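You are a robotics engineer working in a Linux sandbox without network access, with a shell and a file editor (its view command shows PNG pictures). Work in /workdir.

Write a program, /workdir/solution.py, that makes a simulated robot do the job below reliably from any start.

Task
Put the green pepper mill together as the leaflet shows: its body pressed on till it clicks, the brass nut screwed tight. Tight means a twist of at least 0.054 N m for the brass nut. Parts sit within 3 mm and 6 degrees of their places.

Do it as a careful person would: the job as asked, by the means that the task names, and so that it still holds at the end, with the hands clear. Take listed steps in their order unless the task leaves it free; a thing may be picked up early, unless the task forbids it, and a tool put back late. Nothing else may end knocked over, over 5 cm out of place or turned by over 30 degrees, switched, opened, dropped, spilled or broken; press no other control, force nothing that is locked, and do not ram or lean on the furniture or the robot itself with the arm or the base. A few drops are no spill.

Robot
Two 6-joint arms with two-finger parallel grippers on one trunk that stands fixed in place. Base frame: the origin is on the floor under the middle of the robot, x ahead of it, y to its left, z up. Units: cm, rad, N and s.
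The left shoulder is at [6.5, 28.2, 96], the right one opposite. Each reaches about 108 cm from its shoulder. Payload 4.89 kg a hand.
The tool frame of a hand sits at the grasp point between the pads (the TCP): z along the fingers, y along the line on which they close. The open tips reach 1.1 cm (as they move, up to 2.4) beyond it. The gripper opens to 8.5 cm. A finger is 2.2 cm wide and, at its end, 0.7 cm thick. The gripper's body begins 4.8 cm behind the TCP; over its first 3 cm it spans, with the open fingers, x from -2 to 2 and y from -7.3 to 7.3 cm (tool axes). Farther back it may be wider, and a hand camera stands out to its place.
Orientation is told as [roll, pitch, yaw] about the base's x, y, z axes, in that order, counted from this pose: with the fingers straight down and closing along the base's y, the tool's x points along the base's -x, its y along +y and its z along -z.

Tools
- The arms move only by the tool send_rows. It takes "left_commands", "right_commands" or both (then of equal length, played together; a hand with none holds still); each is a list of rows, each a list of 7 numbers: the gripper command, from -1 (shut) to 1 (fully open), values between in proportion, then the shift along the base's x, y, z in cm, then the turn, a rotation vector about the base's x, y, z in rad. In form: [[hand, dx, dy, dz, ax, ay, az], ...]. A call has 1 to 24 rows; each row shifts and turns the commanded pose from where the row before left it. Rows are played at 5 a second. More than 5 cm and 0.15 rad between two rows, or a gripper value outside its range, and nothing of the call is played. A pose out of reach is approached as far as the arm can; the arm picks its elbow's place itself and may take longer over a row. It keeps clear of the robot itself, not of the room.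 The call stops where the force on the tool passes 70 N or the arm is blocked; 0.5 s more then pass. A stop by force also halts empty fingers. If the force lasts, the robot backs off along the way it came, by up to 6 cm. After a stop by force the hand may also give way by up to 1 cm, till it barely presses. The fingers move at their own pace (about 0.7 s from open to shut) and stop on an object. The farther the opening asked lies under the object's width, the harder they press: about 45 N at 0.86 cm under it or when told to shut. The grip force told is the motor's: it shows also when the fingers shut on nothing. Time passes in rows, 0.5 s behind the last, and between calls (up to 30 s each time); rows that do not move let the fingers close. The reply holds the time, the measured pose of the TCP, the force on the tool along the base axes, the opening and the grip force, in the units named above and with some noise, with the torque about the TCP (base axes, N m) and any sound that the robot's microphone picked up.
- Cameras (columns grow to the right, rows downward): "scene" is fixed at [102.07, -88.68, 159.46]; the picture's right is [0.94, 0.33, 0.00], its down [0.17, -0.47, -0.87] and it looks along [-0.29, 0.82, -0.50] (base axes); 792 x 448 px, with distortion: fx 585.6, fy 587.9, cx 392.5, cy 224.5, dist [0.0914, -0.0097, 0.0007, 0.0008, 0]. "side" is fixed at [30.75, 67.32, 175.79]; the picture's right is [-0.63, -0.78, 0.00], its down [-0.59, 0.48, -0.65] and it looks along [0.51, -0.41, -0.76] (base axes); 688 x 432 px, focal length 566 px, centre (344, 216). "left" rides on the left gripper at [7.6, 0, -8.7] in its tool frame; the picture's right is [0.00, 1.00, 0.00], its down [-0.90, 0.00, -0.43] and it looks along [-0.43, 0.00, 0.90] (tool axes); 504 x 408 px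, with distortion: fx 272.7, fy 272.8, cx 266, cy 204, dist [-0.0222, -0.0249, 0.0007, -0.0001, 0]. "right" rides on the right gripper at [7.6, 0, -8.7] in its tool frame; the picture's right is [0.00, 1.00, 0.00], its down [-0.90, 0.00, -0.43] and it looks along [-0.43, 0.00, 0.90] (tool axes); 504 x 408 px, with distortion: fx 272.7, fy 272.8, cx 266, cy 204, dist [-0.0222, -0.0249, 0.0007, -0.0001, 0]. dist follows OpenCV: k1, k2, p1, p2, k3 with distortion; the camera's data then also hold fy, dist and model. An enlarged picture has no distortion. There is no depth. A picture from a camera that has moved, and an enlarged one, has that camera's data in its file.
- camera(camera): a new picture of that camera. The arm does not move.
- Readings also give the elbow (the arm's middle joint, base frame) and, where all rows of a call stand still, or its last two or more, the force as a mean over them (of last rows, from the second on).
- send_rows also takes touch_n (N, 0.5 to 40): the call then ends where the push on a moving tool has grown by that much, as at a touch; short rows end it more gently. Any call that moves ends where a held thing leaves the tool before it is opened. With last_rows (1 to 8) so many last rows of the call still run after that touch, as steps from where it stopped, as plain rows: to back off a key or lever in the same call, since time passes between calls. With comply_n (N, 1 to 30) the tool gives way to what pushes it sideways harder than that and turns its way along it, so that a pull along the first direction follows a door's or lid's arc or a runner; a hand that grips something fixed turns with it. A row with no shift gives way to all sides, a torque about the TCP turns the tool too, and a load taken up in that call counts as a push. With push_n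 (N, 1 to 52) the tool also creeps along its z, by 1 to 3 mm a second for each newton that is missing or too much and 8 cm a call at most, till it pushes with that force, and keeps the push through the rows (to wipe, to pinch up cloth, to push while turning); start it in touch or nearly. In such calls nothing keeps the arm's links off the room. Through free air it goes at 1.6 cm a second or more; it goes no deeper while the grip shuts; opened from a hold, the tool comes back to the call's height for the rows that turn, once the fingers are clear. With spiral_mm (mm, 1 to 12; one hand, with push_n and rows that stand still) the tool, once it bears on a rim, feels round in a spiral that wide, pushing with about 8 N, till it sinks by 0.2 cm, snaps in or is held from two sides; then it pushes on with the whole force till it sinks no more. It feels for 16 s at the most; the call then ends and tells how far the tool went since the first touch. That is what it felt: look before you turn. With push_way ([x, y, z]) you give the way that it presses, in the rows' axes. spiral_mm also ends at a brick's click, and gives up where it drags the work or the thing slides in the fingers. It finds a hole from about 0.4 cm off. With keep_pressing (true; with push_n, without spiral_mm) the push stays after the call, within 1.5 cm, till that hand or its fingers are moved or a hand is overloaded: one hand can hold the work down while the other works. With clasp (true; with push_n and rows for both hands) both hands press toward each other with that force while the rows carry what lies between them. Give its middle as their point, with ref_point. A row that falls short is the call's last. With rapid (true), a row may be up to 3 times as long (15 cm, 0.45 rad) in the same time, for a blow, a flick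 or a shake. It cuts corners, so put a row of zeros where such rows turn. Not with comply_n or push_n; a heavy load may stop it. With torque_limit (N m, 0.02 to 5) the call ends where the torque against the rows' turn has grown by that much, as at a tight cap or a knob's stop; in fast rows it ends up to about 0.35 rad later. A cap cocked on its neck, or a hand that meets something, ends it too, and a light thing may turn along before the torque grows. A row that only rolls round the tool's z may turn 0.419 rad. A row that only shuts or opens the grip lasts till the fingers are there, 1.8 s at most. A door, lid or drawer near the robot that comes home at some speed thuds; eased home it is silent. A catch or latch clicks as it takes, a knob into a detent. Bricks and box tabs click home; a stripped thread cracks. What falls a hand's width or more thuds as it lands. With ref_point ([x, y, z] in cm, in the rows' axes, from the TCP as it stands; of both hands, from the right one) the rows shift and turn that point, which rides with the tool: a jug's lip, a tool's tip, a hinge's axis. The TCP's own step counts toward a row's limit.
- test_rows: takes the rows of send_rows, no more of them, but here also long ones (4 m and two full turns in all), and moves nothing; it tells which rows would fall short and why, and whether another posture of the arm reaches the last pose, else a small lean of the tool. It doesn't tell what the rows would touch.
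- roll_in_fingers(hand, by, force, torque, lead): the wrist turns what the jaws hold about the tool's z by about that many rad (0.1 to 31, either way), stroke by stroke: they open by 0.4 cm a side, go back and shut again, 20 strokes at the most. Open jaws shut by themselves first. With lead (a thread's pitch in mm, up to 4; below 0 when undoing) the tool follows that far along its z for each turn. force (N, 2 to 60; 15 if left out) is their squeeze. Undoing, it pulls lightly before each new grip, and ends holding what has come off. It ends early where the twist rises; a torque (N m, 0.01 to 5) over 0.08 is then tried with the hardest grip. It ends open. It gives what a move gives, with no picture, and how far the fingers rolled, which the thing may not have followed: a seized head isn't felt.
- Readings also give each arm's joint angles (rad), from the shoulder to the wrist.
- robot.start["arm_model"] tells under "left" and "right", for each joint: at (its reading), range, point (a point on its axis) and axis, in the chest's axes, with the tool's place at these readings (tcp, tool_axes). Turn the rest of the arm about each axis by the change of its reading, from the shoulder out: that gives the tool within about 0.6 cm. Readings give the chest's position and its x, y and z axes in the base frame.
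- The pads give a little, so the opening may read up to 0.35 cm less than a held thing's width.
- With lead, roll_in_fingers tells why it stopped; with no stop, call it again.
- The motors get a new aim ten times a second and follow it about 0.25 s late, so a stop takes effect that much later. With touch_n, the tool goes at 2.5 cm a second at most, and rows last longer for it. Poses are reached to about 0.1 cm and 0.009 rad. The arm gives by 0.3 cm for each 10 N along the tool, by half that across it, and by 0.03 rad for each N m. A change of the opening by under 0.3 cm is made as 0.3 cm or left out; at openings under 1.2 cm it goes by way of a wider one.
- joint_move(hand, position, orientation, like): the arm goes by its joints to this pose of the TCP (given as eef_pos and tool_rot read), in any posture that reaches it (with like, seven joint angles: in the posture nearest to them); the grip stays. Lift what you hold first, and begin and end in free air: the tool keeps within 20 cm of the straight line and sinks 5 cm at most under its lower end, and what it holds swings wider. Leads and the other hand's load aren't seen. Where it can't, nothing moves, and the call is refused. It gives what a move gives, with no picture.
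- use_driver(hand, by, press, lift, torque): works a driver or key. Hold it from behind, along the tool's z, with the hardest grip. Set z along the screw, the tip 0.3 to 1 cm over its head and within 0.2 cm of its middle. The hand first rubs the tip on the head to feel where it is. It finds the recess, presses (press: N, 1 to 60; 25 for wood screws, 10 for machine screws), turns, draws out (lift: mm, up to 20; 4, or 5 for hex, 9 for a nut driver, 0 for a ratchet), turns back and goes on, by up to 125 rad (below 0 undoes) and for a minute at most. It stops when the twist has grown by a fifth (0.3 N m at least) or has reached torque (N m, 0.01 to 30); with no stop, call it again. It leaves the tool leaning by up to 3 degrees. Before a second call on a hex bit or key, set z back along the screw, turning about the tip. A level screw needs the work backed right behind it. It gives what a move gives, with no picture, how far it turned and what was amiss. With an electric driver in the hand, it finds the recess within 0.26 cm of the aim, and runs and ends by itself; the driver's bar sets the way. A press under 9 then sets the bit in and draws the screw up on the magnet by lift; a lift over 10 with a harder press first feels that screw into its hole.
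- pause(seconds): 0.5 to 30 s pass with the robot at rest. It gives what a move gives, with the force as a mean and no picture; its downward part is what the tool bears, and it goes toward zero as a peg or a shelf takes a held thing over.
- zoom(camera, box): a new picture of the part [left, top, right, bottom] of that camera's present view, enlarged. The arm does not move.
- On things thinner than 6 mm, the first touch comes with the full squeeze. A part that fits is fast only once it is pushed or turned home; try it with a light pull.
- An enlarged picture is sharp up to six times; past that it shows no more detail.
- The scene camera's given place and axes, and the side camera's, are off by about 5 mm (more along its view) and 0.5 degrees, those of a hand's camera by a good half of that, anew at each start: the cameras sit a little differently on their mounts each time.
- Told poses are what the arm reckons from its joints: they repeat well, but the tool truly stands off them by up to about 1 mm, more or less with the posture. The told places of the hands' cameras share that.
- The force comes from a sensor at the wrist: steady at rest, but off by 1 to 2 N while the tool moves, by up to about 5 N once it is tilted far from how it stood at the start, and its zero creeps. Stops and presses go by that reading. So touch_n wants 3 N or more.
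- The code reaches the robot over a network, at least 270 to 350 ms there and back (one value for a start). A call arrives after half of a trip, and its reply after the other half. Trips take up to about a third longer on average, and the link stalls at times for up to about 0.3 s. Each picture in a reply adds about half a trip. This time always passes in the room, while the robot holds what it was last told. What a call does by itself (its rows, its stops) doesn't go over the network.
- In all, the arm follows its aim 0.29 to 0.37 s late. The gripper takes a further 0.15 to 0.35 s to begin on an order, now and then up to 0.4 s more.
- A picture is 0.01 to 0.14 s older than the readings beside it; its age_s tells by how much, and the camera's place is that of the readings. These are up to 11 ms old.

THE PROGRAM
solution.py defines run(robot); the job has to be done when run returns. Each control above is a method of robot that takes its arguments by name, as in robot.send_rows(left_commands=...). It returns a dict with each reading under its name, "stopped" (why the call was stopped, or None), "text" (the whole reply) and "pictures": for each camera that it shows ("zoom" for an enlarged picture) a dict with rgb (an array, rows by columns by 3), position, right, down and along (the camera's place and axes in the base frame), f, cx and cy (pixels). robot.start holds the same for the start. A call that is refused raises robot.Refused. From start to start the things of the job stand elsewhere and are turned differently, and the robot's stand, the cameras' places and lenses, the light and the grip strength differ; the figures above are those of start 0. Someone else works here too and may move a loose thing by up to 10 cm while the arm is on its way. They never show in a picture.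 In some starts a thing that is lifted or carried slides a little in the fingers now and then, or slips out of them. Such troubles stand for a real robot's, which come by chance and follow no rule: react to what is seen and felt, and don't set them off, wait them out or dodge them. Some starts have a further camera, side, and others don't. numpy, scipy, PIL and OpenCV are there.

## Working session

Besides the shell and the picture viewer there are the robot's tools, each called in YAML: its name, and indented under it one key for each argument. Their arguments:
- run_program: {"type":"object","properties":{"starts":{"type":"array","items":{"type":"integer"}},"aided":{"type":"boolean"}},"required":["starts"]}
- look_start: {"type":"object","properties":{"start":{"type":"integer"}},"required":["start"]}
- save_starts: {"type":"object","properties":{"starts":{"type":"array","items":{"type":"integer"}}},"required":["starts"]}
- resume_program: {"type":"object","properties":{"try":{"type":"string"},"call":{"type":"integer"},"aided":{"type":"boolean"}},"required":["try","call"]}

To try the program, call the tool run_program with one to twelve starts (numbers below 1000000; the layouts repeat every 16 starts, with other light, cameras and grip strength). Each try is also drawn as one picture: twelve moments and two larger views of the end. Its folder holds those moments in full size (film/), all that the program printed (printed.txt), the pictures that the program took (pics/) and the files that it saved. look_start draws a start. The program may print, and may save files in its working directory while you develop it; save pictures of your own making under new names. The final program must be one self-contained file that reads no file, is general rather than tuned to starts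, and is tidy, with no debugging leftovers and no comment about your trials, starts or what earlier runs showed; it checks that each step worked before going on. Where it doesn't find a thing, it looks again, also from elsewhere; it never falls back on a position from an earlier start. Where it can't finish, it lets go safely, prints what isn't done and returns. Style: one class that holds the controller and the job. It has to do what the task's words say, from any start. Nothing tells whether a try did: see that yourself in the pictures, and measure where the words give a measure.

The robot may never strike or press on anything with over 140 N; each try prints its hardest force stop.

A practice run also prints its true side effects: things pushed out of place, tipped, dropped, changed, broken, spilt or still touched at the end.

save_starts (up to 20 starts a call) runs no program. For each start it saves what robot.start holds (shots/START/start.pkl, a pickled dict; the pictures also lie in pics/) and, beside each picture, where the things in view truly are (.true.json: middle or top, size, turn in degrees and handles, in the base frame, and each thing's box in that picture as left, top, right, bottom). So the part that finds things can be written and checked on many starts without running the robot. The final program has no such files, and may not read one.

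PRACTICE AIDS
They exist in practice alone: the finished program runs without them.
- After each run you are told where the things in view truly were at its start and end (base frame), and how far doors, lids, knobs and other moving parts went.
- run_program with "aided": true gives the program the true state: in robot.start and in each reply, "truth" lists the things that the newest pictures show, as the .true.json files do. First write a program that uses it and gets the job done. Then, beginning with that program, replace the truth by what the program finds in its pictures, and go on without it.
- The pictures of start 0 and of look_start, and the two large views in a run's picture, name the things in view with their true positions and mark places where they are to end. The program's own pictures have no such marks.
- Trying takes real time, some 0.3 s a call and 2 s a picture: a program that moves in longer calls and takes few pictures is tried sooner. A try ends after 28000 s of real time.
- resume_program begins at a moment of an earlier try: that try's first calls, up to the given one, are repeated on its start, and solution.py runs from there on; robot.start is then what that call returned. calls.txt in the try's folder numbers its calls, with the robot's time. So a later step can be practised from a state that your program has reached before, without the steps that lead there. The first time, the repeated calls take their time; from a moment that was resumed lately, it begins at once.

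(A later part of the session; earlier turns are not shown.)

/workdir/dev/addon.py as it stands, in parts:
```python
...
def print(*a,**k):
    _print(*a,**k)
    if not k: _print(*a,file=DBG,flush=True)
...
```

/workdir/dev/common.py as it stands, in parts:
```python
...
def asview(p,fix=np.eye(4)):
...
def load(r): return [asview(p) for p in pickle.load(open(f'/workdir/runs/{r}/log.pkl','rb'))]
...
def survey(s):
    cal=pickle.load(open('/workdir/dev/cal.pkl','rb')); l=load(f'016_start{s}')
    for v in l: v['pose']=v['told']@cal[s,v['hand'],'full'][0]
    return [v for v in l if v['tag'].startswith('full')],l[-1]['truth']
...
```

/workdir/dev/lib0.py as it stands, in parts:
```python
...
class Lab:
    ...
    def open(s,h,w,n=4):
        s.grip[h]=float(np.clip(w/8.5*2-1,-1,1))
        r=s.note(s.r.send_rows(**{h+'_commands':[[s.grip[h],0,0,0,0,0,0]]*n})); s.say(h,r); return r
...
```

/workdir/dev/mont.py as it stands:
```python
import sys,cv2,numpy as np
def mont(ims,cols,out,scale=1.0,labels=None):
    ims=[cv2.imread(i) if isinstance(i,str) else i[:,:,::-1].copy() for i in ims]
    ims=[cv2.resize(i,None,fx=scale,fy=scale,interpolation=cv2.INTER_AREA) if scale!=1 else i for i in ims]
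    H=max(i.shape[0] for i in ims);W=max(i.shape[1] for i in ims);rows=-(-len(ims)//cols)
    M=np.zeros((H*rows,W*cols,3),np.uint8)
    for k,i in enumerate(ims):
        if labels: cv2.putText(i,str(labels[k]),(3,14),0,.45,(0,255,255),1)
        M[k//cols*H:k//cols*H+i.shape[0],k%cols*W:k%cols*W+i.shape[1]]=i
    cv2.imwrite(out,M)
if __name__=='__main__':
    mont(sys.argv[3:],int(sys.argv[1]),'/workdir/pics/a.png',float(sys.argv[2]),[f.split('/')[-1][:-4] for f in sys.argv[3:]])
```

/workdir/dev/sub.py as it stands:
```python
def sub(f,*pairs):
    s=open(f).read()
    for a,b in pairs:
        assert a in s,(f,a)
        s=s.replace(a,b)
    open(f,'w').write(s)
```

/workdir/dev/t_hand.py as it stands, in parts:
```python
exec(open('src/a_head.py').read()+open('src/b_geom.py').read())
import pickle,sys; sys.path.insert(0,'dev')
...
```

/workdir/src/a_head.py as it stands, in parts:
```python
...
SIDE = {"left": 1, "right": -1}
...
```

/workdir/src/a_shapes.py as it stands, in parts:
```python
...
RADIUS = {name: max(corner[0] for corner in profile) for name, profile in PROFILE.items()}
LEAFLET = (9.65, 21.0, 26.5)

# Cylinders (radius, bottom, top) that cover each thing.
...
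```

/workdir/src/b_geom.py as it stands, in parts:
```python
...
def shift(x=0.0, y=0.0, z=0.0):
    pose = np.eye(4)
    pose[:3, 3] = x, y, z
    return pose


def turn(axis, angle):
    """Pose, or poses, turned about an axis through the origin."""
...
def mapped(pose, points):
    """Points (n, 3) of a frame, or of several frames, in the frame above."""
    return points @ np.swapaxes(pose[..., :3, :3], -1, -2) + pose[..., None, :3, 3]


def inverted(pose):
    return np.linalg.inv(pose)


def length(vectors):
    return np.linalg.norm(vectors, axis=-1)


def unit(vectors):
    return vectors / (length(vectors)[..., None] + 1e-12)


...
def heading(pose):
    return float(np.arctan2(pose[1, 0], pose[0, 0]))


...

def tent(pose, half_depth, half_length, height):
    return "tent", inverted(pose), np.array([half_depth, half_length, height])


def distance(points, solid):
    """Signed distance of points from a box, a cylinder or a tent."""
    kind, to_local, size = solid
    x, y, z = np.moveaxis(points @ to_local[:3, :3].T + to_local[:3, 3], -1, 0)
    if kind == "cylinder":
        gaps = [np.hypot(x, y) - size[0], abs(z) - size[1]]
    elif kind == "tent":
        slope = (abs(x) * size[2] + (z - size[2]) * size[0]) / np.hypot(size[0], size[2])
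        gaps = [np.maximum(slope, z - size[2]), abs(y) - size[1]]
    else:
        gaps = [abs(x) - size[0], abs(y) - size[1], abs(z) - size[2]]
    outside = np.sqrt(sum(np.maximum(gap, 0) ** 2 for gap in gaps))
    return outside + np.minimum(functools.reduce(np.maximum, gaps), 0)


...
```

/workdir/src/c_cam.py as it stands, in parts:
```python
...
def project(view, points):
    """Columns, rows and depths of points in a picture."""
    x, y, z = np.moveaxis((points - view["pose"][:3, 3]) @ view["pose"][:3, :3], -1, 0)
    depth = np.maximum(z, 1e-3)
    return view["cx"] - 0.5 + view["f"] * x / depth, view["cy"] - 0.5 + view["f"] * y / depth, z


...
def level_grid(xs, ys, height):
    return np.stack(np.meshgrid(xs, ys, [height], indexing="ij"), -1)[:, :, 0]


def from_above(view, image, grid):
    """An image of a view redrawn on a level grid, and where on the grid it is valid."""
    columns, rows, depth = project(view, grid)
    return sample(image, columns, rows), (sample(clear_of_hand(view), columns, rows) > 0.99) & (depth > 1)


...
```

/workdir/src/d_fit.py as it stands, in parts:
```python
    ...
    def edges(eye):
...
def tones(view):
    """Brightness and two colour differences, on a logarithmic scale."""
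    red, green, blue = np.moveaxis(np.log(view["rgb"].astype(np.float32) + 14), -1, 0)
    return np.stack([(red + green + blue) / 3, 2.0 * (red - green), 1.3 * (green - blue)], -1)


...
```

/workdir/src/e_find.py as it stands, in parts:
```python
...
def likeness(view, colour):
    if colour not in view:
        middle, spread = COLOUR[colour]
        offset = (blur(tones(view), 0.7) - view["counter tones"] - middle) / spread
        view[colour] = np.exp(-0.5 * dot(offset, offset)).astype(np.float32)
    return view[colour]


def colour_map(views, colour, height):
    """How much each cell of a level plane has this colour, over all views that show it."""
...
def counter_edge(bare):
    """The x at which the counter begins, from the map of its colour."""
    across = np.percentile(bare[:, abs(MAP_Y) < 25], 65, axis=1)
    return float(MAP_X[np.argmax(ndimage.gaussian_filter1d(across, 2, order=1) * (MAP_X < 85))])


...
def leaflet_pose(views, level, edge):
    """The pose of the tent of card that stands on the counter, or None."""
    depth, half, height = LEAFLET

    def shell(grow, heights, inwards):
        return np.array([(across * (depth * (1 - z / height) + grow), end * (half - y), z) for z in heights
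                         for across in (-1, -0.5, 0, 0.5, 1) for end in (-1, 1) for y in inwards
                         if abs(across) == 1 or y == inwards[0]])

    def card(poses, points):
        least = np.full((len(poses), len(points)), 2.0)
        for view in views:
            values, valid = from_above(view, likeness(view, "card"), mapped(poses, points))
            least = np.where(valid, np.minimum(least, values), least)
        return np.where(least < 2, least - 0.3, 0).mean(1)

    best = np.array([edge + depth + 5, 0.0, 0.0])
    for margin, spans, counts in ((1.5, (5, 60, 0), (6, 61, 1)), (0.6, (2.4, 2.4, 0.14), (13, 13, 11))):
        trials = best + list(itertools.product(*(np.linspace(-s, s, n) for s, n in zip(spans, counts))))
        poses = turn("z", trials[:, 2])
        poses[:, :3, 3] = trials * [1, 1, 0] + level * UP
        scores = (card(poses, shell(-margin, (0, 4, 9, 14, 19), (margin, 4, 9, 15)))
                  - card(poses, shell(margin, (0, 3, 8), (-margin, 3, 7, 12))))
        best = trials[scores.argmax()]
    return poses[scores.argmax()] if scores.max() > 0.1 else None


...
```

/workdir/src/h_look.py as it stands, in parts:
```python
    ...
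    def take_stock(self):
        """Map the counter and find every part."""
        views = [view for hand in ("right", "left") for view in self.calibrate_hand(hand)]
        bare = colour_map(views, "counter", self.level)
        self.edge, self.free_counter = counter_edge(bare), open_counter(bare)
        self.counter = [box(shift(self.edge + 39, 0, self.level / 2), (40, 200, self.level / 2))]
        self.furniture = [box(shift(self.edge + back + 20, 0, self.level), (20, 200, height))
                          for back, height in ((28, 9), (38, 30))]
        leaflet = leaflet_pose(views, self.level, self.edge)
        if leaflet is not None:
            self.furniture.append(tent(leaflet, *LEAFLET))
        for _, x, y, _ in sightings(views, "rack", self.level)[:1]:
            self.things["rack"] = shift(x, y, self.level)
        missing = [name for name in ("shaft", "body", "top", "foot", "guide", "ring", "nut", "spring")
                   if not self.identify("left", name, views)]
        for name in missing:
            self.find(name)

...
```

View /workdir/start0/pics/000_scene.png

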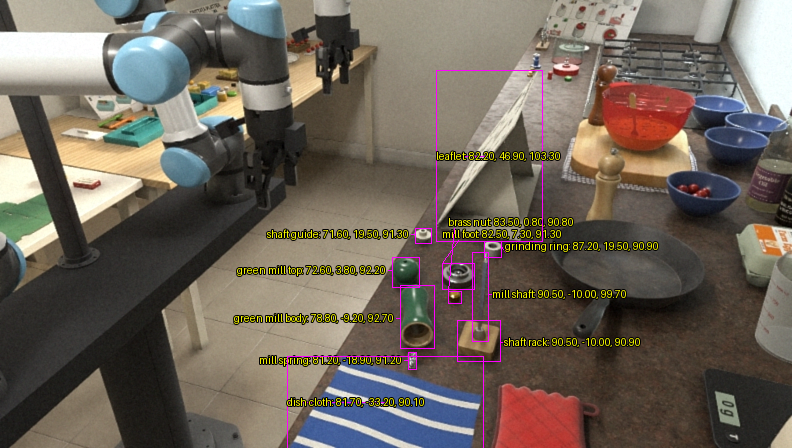

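```bash
cd /workdir && cat solution.py | tail -40; cat runs/020_start10/printed.txt | head -40; ls shots/10 shots/10/pics; python - <<'E'
import json,glob
for f in glob.glob('shots/10/pics/*scene*.true.json'):
    d=json.load(open(f))
    for t in (d['things'] if isinstance(d,dict) else d):
        if 'leaf' in t['name'] or 'cloth' in t['name']: print(t)
E
```

```text
        self.set_opening(hand, WIDTH["nut"] + SLACK)
        self.slide(hand, self.tool(hand) @ shift(z=-BACK_OFF))

    def recover(self):
        """After a failed step: set down what is held, and draw the hands back."""
        raise SystemExit

    def attempt(self, step, *arguments):
        for _ in range(5):
            try:
                return step(*arguments)
            except RuntimeError as trouble:
                print(f"Trouble: {trouble}.")
                self.recover()
        raise RuntimeError("no attempt is left")

    def assemble(self):
        self.attempt(self.take_stock)
        self.attempt(self.place_foot)
        for name in ORDER:
            self.attempt(self.add, name)
            if name == "body":
                self.attempt(self.press_body)
        self.attempt(self.tighten)
        for hand in SIDE:
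            self.park(hand)


def run(robot):
    MillAssembler(robot).assemble()

def run(robot):
    J=MillAssembler.__new__(MillAssembler); J.robot=robot; J.reading=robot.start; J.held={}; J.asked=dict.fromkeys(SIDE,8.5); J.bias=dict.fromkeys(SIDE,np.zeros(3))
    J.act('pause',seconds=.5); last=None
    for k,q in enumerate([[-0.3569, 0.3771, 1.2303, -0.4621, 1.7304, 0.3181], [-0.3582, 0.4423, 1.2584, -0.4619, 1.731, 0.3192], [-0.3595, 0.5076, 1.2865, -0.4617, 1.7317, 0.3204], [-0.3607, 0.5729, 1.3147, -0.4615, 1.7323, 0.3215], [-0.362, 0.6381, 1.3428, -0.4613, 1.733, 0.3227], [-0.362, 0.6219, 1.3055, -0.4613, 1.733, 0.3227], [-0.362, 0.6057, 1.2683, -0.4613, 1.733, 0.3227], [-0.362, 0.5894, 1.231, -0.4613, 1.733, 0.3227], [-0.362, 0.5732, 1.1937, -0.4613, 1.733, 0.3227], [-0.362, 0.5569, 1.1565, -0.4613, 1.733, 0.3227], [-0.2937, 0.5316, 1.1381, -0.4386, 1.702, 0.2617], [-0.2255, 0.5063, 1.1197, -0.416, 1.6709, 0.2007], [-0.1572, 0.481, 1.1012, -0.3933, 1.6399, 0.1397], [-0.0889, 0.4557, 1.0828, -0.3706, 1.6089, 0.0788], [-0.0206, 0.4304, 1.0644, -0.3479, 1.5779, 0.0178], [-0.0781, 0.3414, 1.1365, -0.3449, 1.5971, 0.0719], [-0.1355, 0.2524, 1.2085, -0.3419, 1.6163, 0.1259], [-0.1929, 0.1634, 1.2806, -0.3388, 1.6356, 0.18]]):
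        J.slide('left',arm_at(1,np.array(q))[0],3)
        r=robot.camera(camera='scene'); tr=r['truth']; tr=tr['things'] if isinstance(tr,dict) else tr
        t=[t['centre'] for t in tr if t['name']=='leaflet']
        if t!=last: print(k,J.reading['left_eef_pos'],t)
        last=t
0 [72.41, 6.99, 117.12] [[71.4, 42.8, 103.3]]
12 [80.56, 18.34, 114.81] [[71.4, 43.3, 103.3]]
shots/10:
pics
start.pkl

shots/10/pics:
000_left.json
000_left.png
000_left.true.json
000_right.json
000_right.png
000_right.true.json
000_scene.json
000_scene.png
000_scene.true.json
000_side.json
000_side.png
000_side.true.json
{'name': 'leaflet', 'centre': [71.4, 42.8, 103.3], 'size': [42.0, 19.3, 26.5], 'yaw': -88.0, 'tilt': 0, 'foot_top_z': [90.0, 116.5], 'box': [6, 119, 381, 446]}
```

```bash
cd /workdir && cat > dev/t_leaf.py <<'E'
exec(open('/workdir/dev/common.py').read())
import json
ims=[]
for s in (10,0):
  st=pickle.load(open(f'shots/{s}/start.pkl','rb'))
  d=json.load(open(f'shots/{s}/pics/000_scene.true.json')); t=[t for t in (d['things'] if isinstance(d,dict) else d) if t['name']=='leaflet'][0]
  for cam in ('scene','side'):
    if cam not in st['pictures']: continue
    p=dict(st['pictures'][cam],cam=cam); v=asview(p)
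    T=shift(*t['centre'][:2],90)@turn('z',np.radians(t['yaw']+90))
    im=(255*(v['rgb']/255.)**.8).astype(np.uint8).copy()
    a,b,h=LEAFLET
    for e in [((-a,s_*b,0),(0,s_*b,h)) for s_ in (-1,1)]+[((a,s_*b,0),(0,s_*b,h)) for s_ in (-1,1)]+[((0,-b,h),(0,b,h))]:
        c,r,_=project(v,mapped(T,np.array(e,float))); cv2.line(im,(int(c[0]),int(r[0])),(int(c[1]),int(r[1])),(255,0,0),1)
    ims.append(cv2.resize(im,(792,448)))
mont(ims,2,'pics/a.png',1,['']*len(ims))
E
python dev/t_leaf.py
```

```text
(no output)
```

View /workdir/pics/a.png

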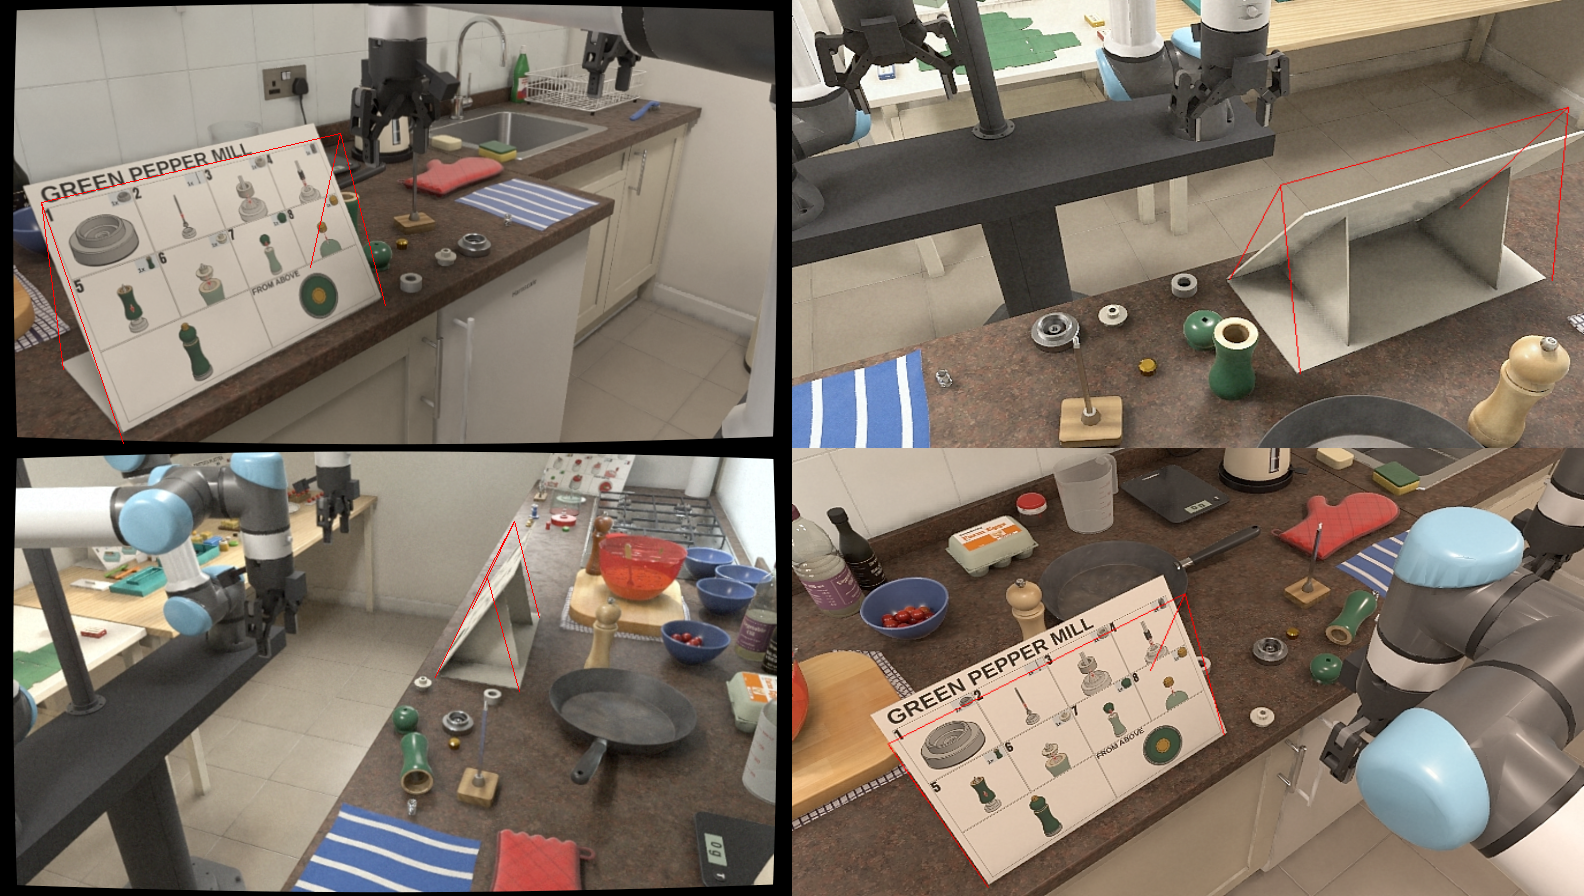

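```bash
cd /workdir && sed -i 's/(0,s_\*b,h)/(R,s_*b,h)/g; s/((0,-b,h),(0,b,h))/((R,-b,h),(R,b,h))/; s/a,b,h=LEAFLET/a,b,h=LEAFLET; R=5.6/' dev/t_leaf.py && python dev/t_leaf.py
```

```text
(no output)
```

View /workdir/pics/a.png

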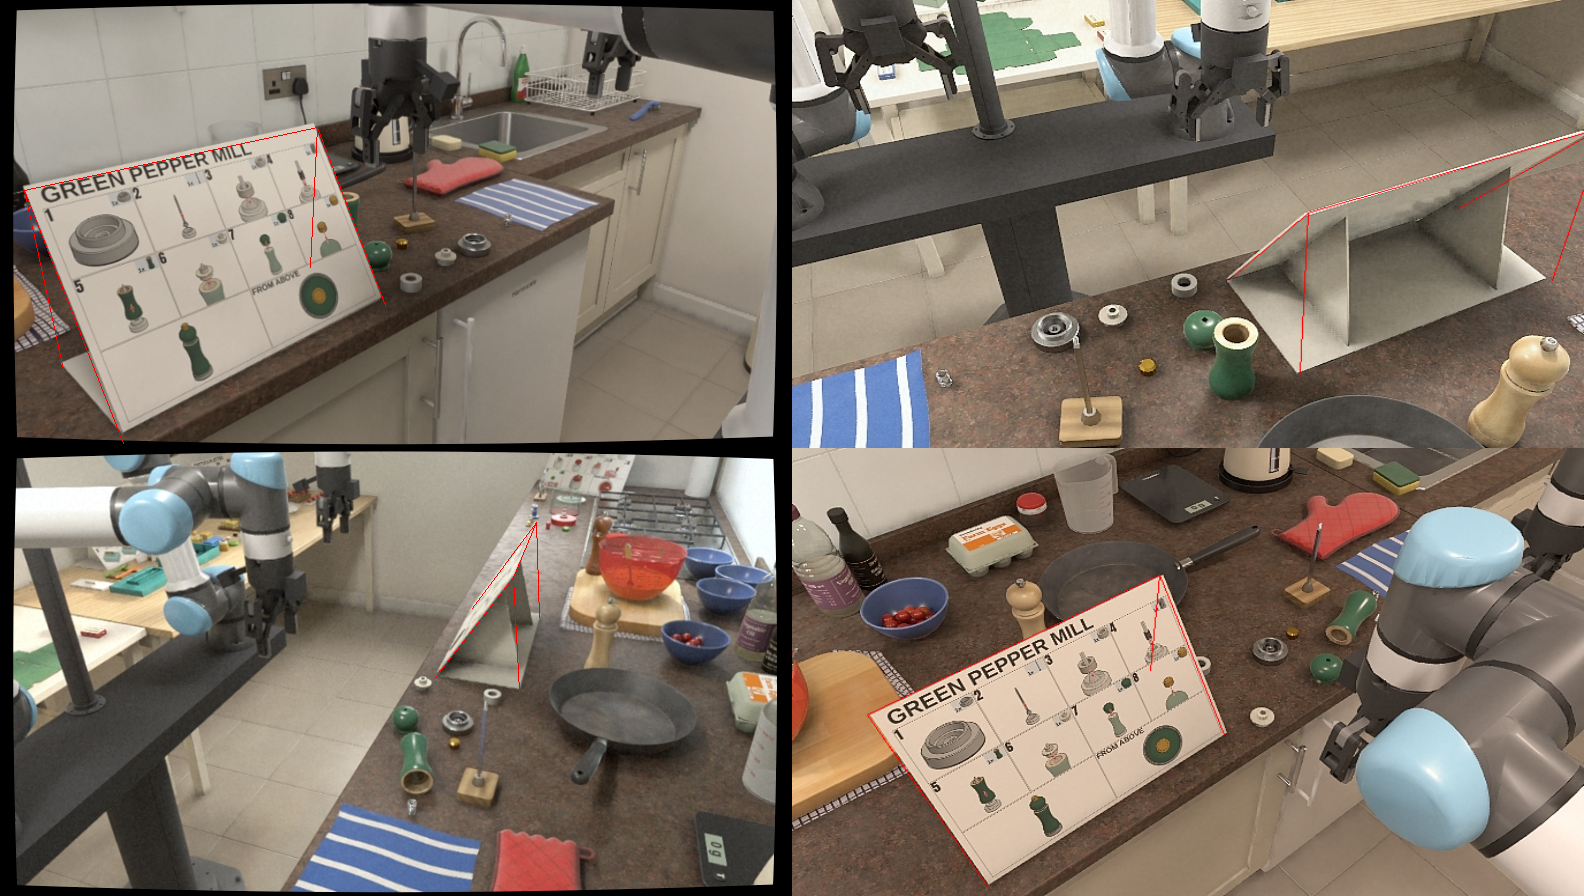

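```bash
cd /workdir
python - <<'E'
import sys; sys.path.insert(0,'dev')
from sub import sub
sub('src/a_shapes.py',('LEAFLET = (9.65, 21.0, 26.5)\n','\n# The leaflet\'s easel: half its depth and length, its height, and how far behind its middle the top edge lies.\nLEAFLET = (9.65, 21.0, 26.5, 5.6)\n'))
sub('src/b_geom.py',('''def tent(pose, half_depth, half_length, height):
    return "tent", inverted(pose), np.array([half_depth, half_length, height])
''','''def wedge(pose, *size):
    return "wedge", inverted(pose), np.array(size)
'''),('a box, a cylinder or a tent','a box, a cylinder or a wedge'),
('''    elif kind == "tent":
        slope = (abs(x) * size[2] + (z - size[2]) * size[0]) / np.hypot(size[0], size[2])
        gaps = [np.maximum(slope, z - size[2]), abs(y) - size[1]]
''','''    elif kind == "wedge":
        depth, half, height, ridge = size
        slopes = [(s * (x - ridge) * height + (z - height) * (depth - s * ridge)) / np.hypot(depth - s * ridge, height)
                  for s in (-1, 1)]
        gaps = [np.max([*slopes, z - height], axis=0), abs(y) - half]
'''))
sub('src/e_find.py',('''    """The pose of the tent of card that stands on the counter, or None."""
    depth, half, height = LEAFLET
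''','''    """The pose of the leaflet's easel on the counter, or None."""
    depth, half, height, ridge = LEAFLET
'''),('''        return np.array([(across * (depth * (1 - z / height) + grow), end * (half - y), z) for z in heights
                         for across in (-1, -0.5, 0, 0.5, 1) for end in (-1, 1) for y in inwards
                         if abs(across) == 1 or y == inwards[0]])
''','''        return np.array([(ridge * z / height + across * (depth * (1 - z / height) + grow), end * (half - y), z)
                         for z in heights for across in (-1, -0.5, 0, 0.5, 1) for end in (-1, 1) for y in inwards
                         if abs(across) == 1 or y == inwards[0]])
'''))
sub('src/h_look.py',('tent(leaflet','wedge(leaflet'))
E
cat > dev/t_leaf2.py <<'E'
exec(open('/workdir/dev/common.py').read())
import json
def truth(s):
    for cam in ('scene','side','left'):
        try: d=json.load(open(f'shots/{s}/pics/000_{cam}.true.json'))
        except: continue
        for t in (d['things'] if isinstance(d,dict) else d):
            if t['name']=='leaflet': return t
for s in (16,17,18,19,20,21,25,31):
    V,tr=survey(s)
    for h in SIDE:
        vs=[v for v in V if v['hand']==h]
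        grid = level_grid(np.arange(68, 88, 0.5), np.arange(-20, 20, 0.5), 90)
        ct=np.median(np.concatenate([a[b] for a,b in (from_above(v,tones(v),grid) for v in vs)]),0)
        for v in vs: v['counter tones']=ct
    e=counter_edge(colour_map(V,'counter',90)); L=leaflet_pose(V,90,e); t=truth(s%16)
    print(s,e,t and (t['centre'],t['yaw']),None if L is None else (L[:2,3].round(1),round(np.degrees(heading(L))-90,1)))
for s in range(16): t=truth(s); print(s,t and (t['centre'],t['yaw']),end='; ')
E
python dev/t_leaf2.py
```

```text
16 67.25 ([82.2, 46.9, 103.3], -89.0) (array([78.1, 46. ]), np.float64(-86.8))
17 53.0 ([65.2, 46.9, 103.3], -88.0) (array([63.9, 46. ]), np.float64(-90.0))
18 62.25 ([75.3, 50.7, 103.3], -87.0) (array([71.5, 49.6]), np.float64(-83.6))
19 62.5 None (array([76.2, 40.4]), np.float64(-91.6))
20 67.5 ([83.0, 44.0, 103.3], -90.0) (array([78.8, 44. ]), np.float64(-88.4))
21 53.0 ([66.2, 32.8, 103.3], -89.0) (array([65.9, 32.8]), np.float64(-88.4))
25 52.75 ([68.0, 49.0, 103.3], -90.0) (array([66. , 49.2]), np.float64(-90.0))
31 57.75 None (array([77., 48.]), np.float64(-85.2))
0 ([82.2, 46.9, 103.3], -89.0); 1 ([65.2, 46.9, 103.3], -88.0); 2 ([75.3, 50.7, 103.3], -87.0); 3 None; 4 ([83.0, 44.0, 103.3], -90.0); 5 ([66.2, 32.8, 103.3], -89.0); 6 ([73.0, 44.0, 103.3], -90.0); 7 ([71.0, 44.6, 103.3], -86.0); 8 ([66.6, 38.8, 103.3], -87.0); 9 ([68.0, 49.0, 103.3], -90.0); 10 ([71.4, 42.8, 103.3], -88.0); 11 ([81.4, 43.7, 103.3], -90.0); 12 None; 13 ([76.9, 44.3, 103.3], -90.0); 14 ([81.0, 44.6, 103.3], -94.0); 15 None; 
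```

```bash
cd /workdir && python - <<'E'
import sys; sys.path.insert(0,'dev')
from sub import sub
sub('src/e_find.py',('''    def shell(grow, heights, inwards):
        return np.array([(ridge * z / height + across * (depth * (1 - z / height) + grow), end * (half - y), z)
                         for z in heights for across in (-1, -0.5, 0, 0.5, 1) for end in (-1, 1) for y in inwards
                         if abs(across) == 1 or y == inwards[0]])
''','''    def border(grow):
        """Points round the leaning board, so far outside its edges."""
        slope = np.array([ridge + depth, 0, height])
        ups, alongs = np.linspace(-grow, length(slope) + grow, 12), np.linspace(-half - grow, half + grow, 12)
        return np.array([[-depth, y, 0] + up * unit(slope) for up in ups for y in alongs
                         if up in ups[[0, -1]] or y in alongs[[0, -1]]])
'''),('''        scores = (card(poses, shell(-margin, (0, 4, 9, 14, 19), (margin, 4, 9, 15)))
                  - card(poses, shell(margin, (0, 3, 8), (-margin, 3, 7, 12))))
''','''        scores = card(poses, border(-margin)) - card(poses, border(margin))
'''),('return poses[scores.argmax()] if scores.max() > 0.1 else None','print(round(scores.max(),2),end=" ");return poses[scores.argmax()] if scores.max() > 0.0 else None'))
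E
cat >> dev/t_leaf2.py <<'E'
ims=[]
for v in V[5:]:
    im=(255*(v['rgb']/255.)**.8).astype(np.uint8).copy(); ims.append(im)
ims+=[np.repeat((likeness(v,'card')*255).astype(np.uint8)[...,None],3,2) for v in V[5:]]
mont(ims,5,'pics/a.png',.6,['']*len(ims))
E
python dev/t_leaf2.py | head -8
```

```text
0.25 16 67.25 ([82.2, 46.9, 103.3], -89.0) (array([82.1, 46.4]), np.float64(-88.4))
0.24 17 53.0 ([65.2, 46.9, 103.3], -88.0) (array([65.1, 46.8]), np.float64(-86.8))
0.23 18 62.25 ([75.3, 50.7, 103.3], -87.0) (array([75.1, 50.4]), np.float64(-86.8))
0.2 19 62.5 None (array([76.6, 40.4]), np.float64(-90.0))
0.25 20 67.5 ([83.0, 44.0, 103.3], -90.0) (array([83.2, 43.6]), np.float64(-90.0))
0.31 21 53.0 ([66.2, 32.8, 103.3], -89.0) (array([66.2, 32.4]), np.float64(-88.4))
0.25 25 52.75 ([68.0, 49.0, 103.3], -90.0) (array([68. , 48.4]), np.float64(-90.0))
0.35 31 57.75 None (array([71. , 33.2]), np.float64(-90.0))
```

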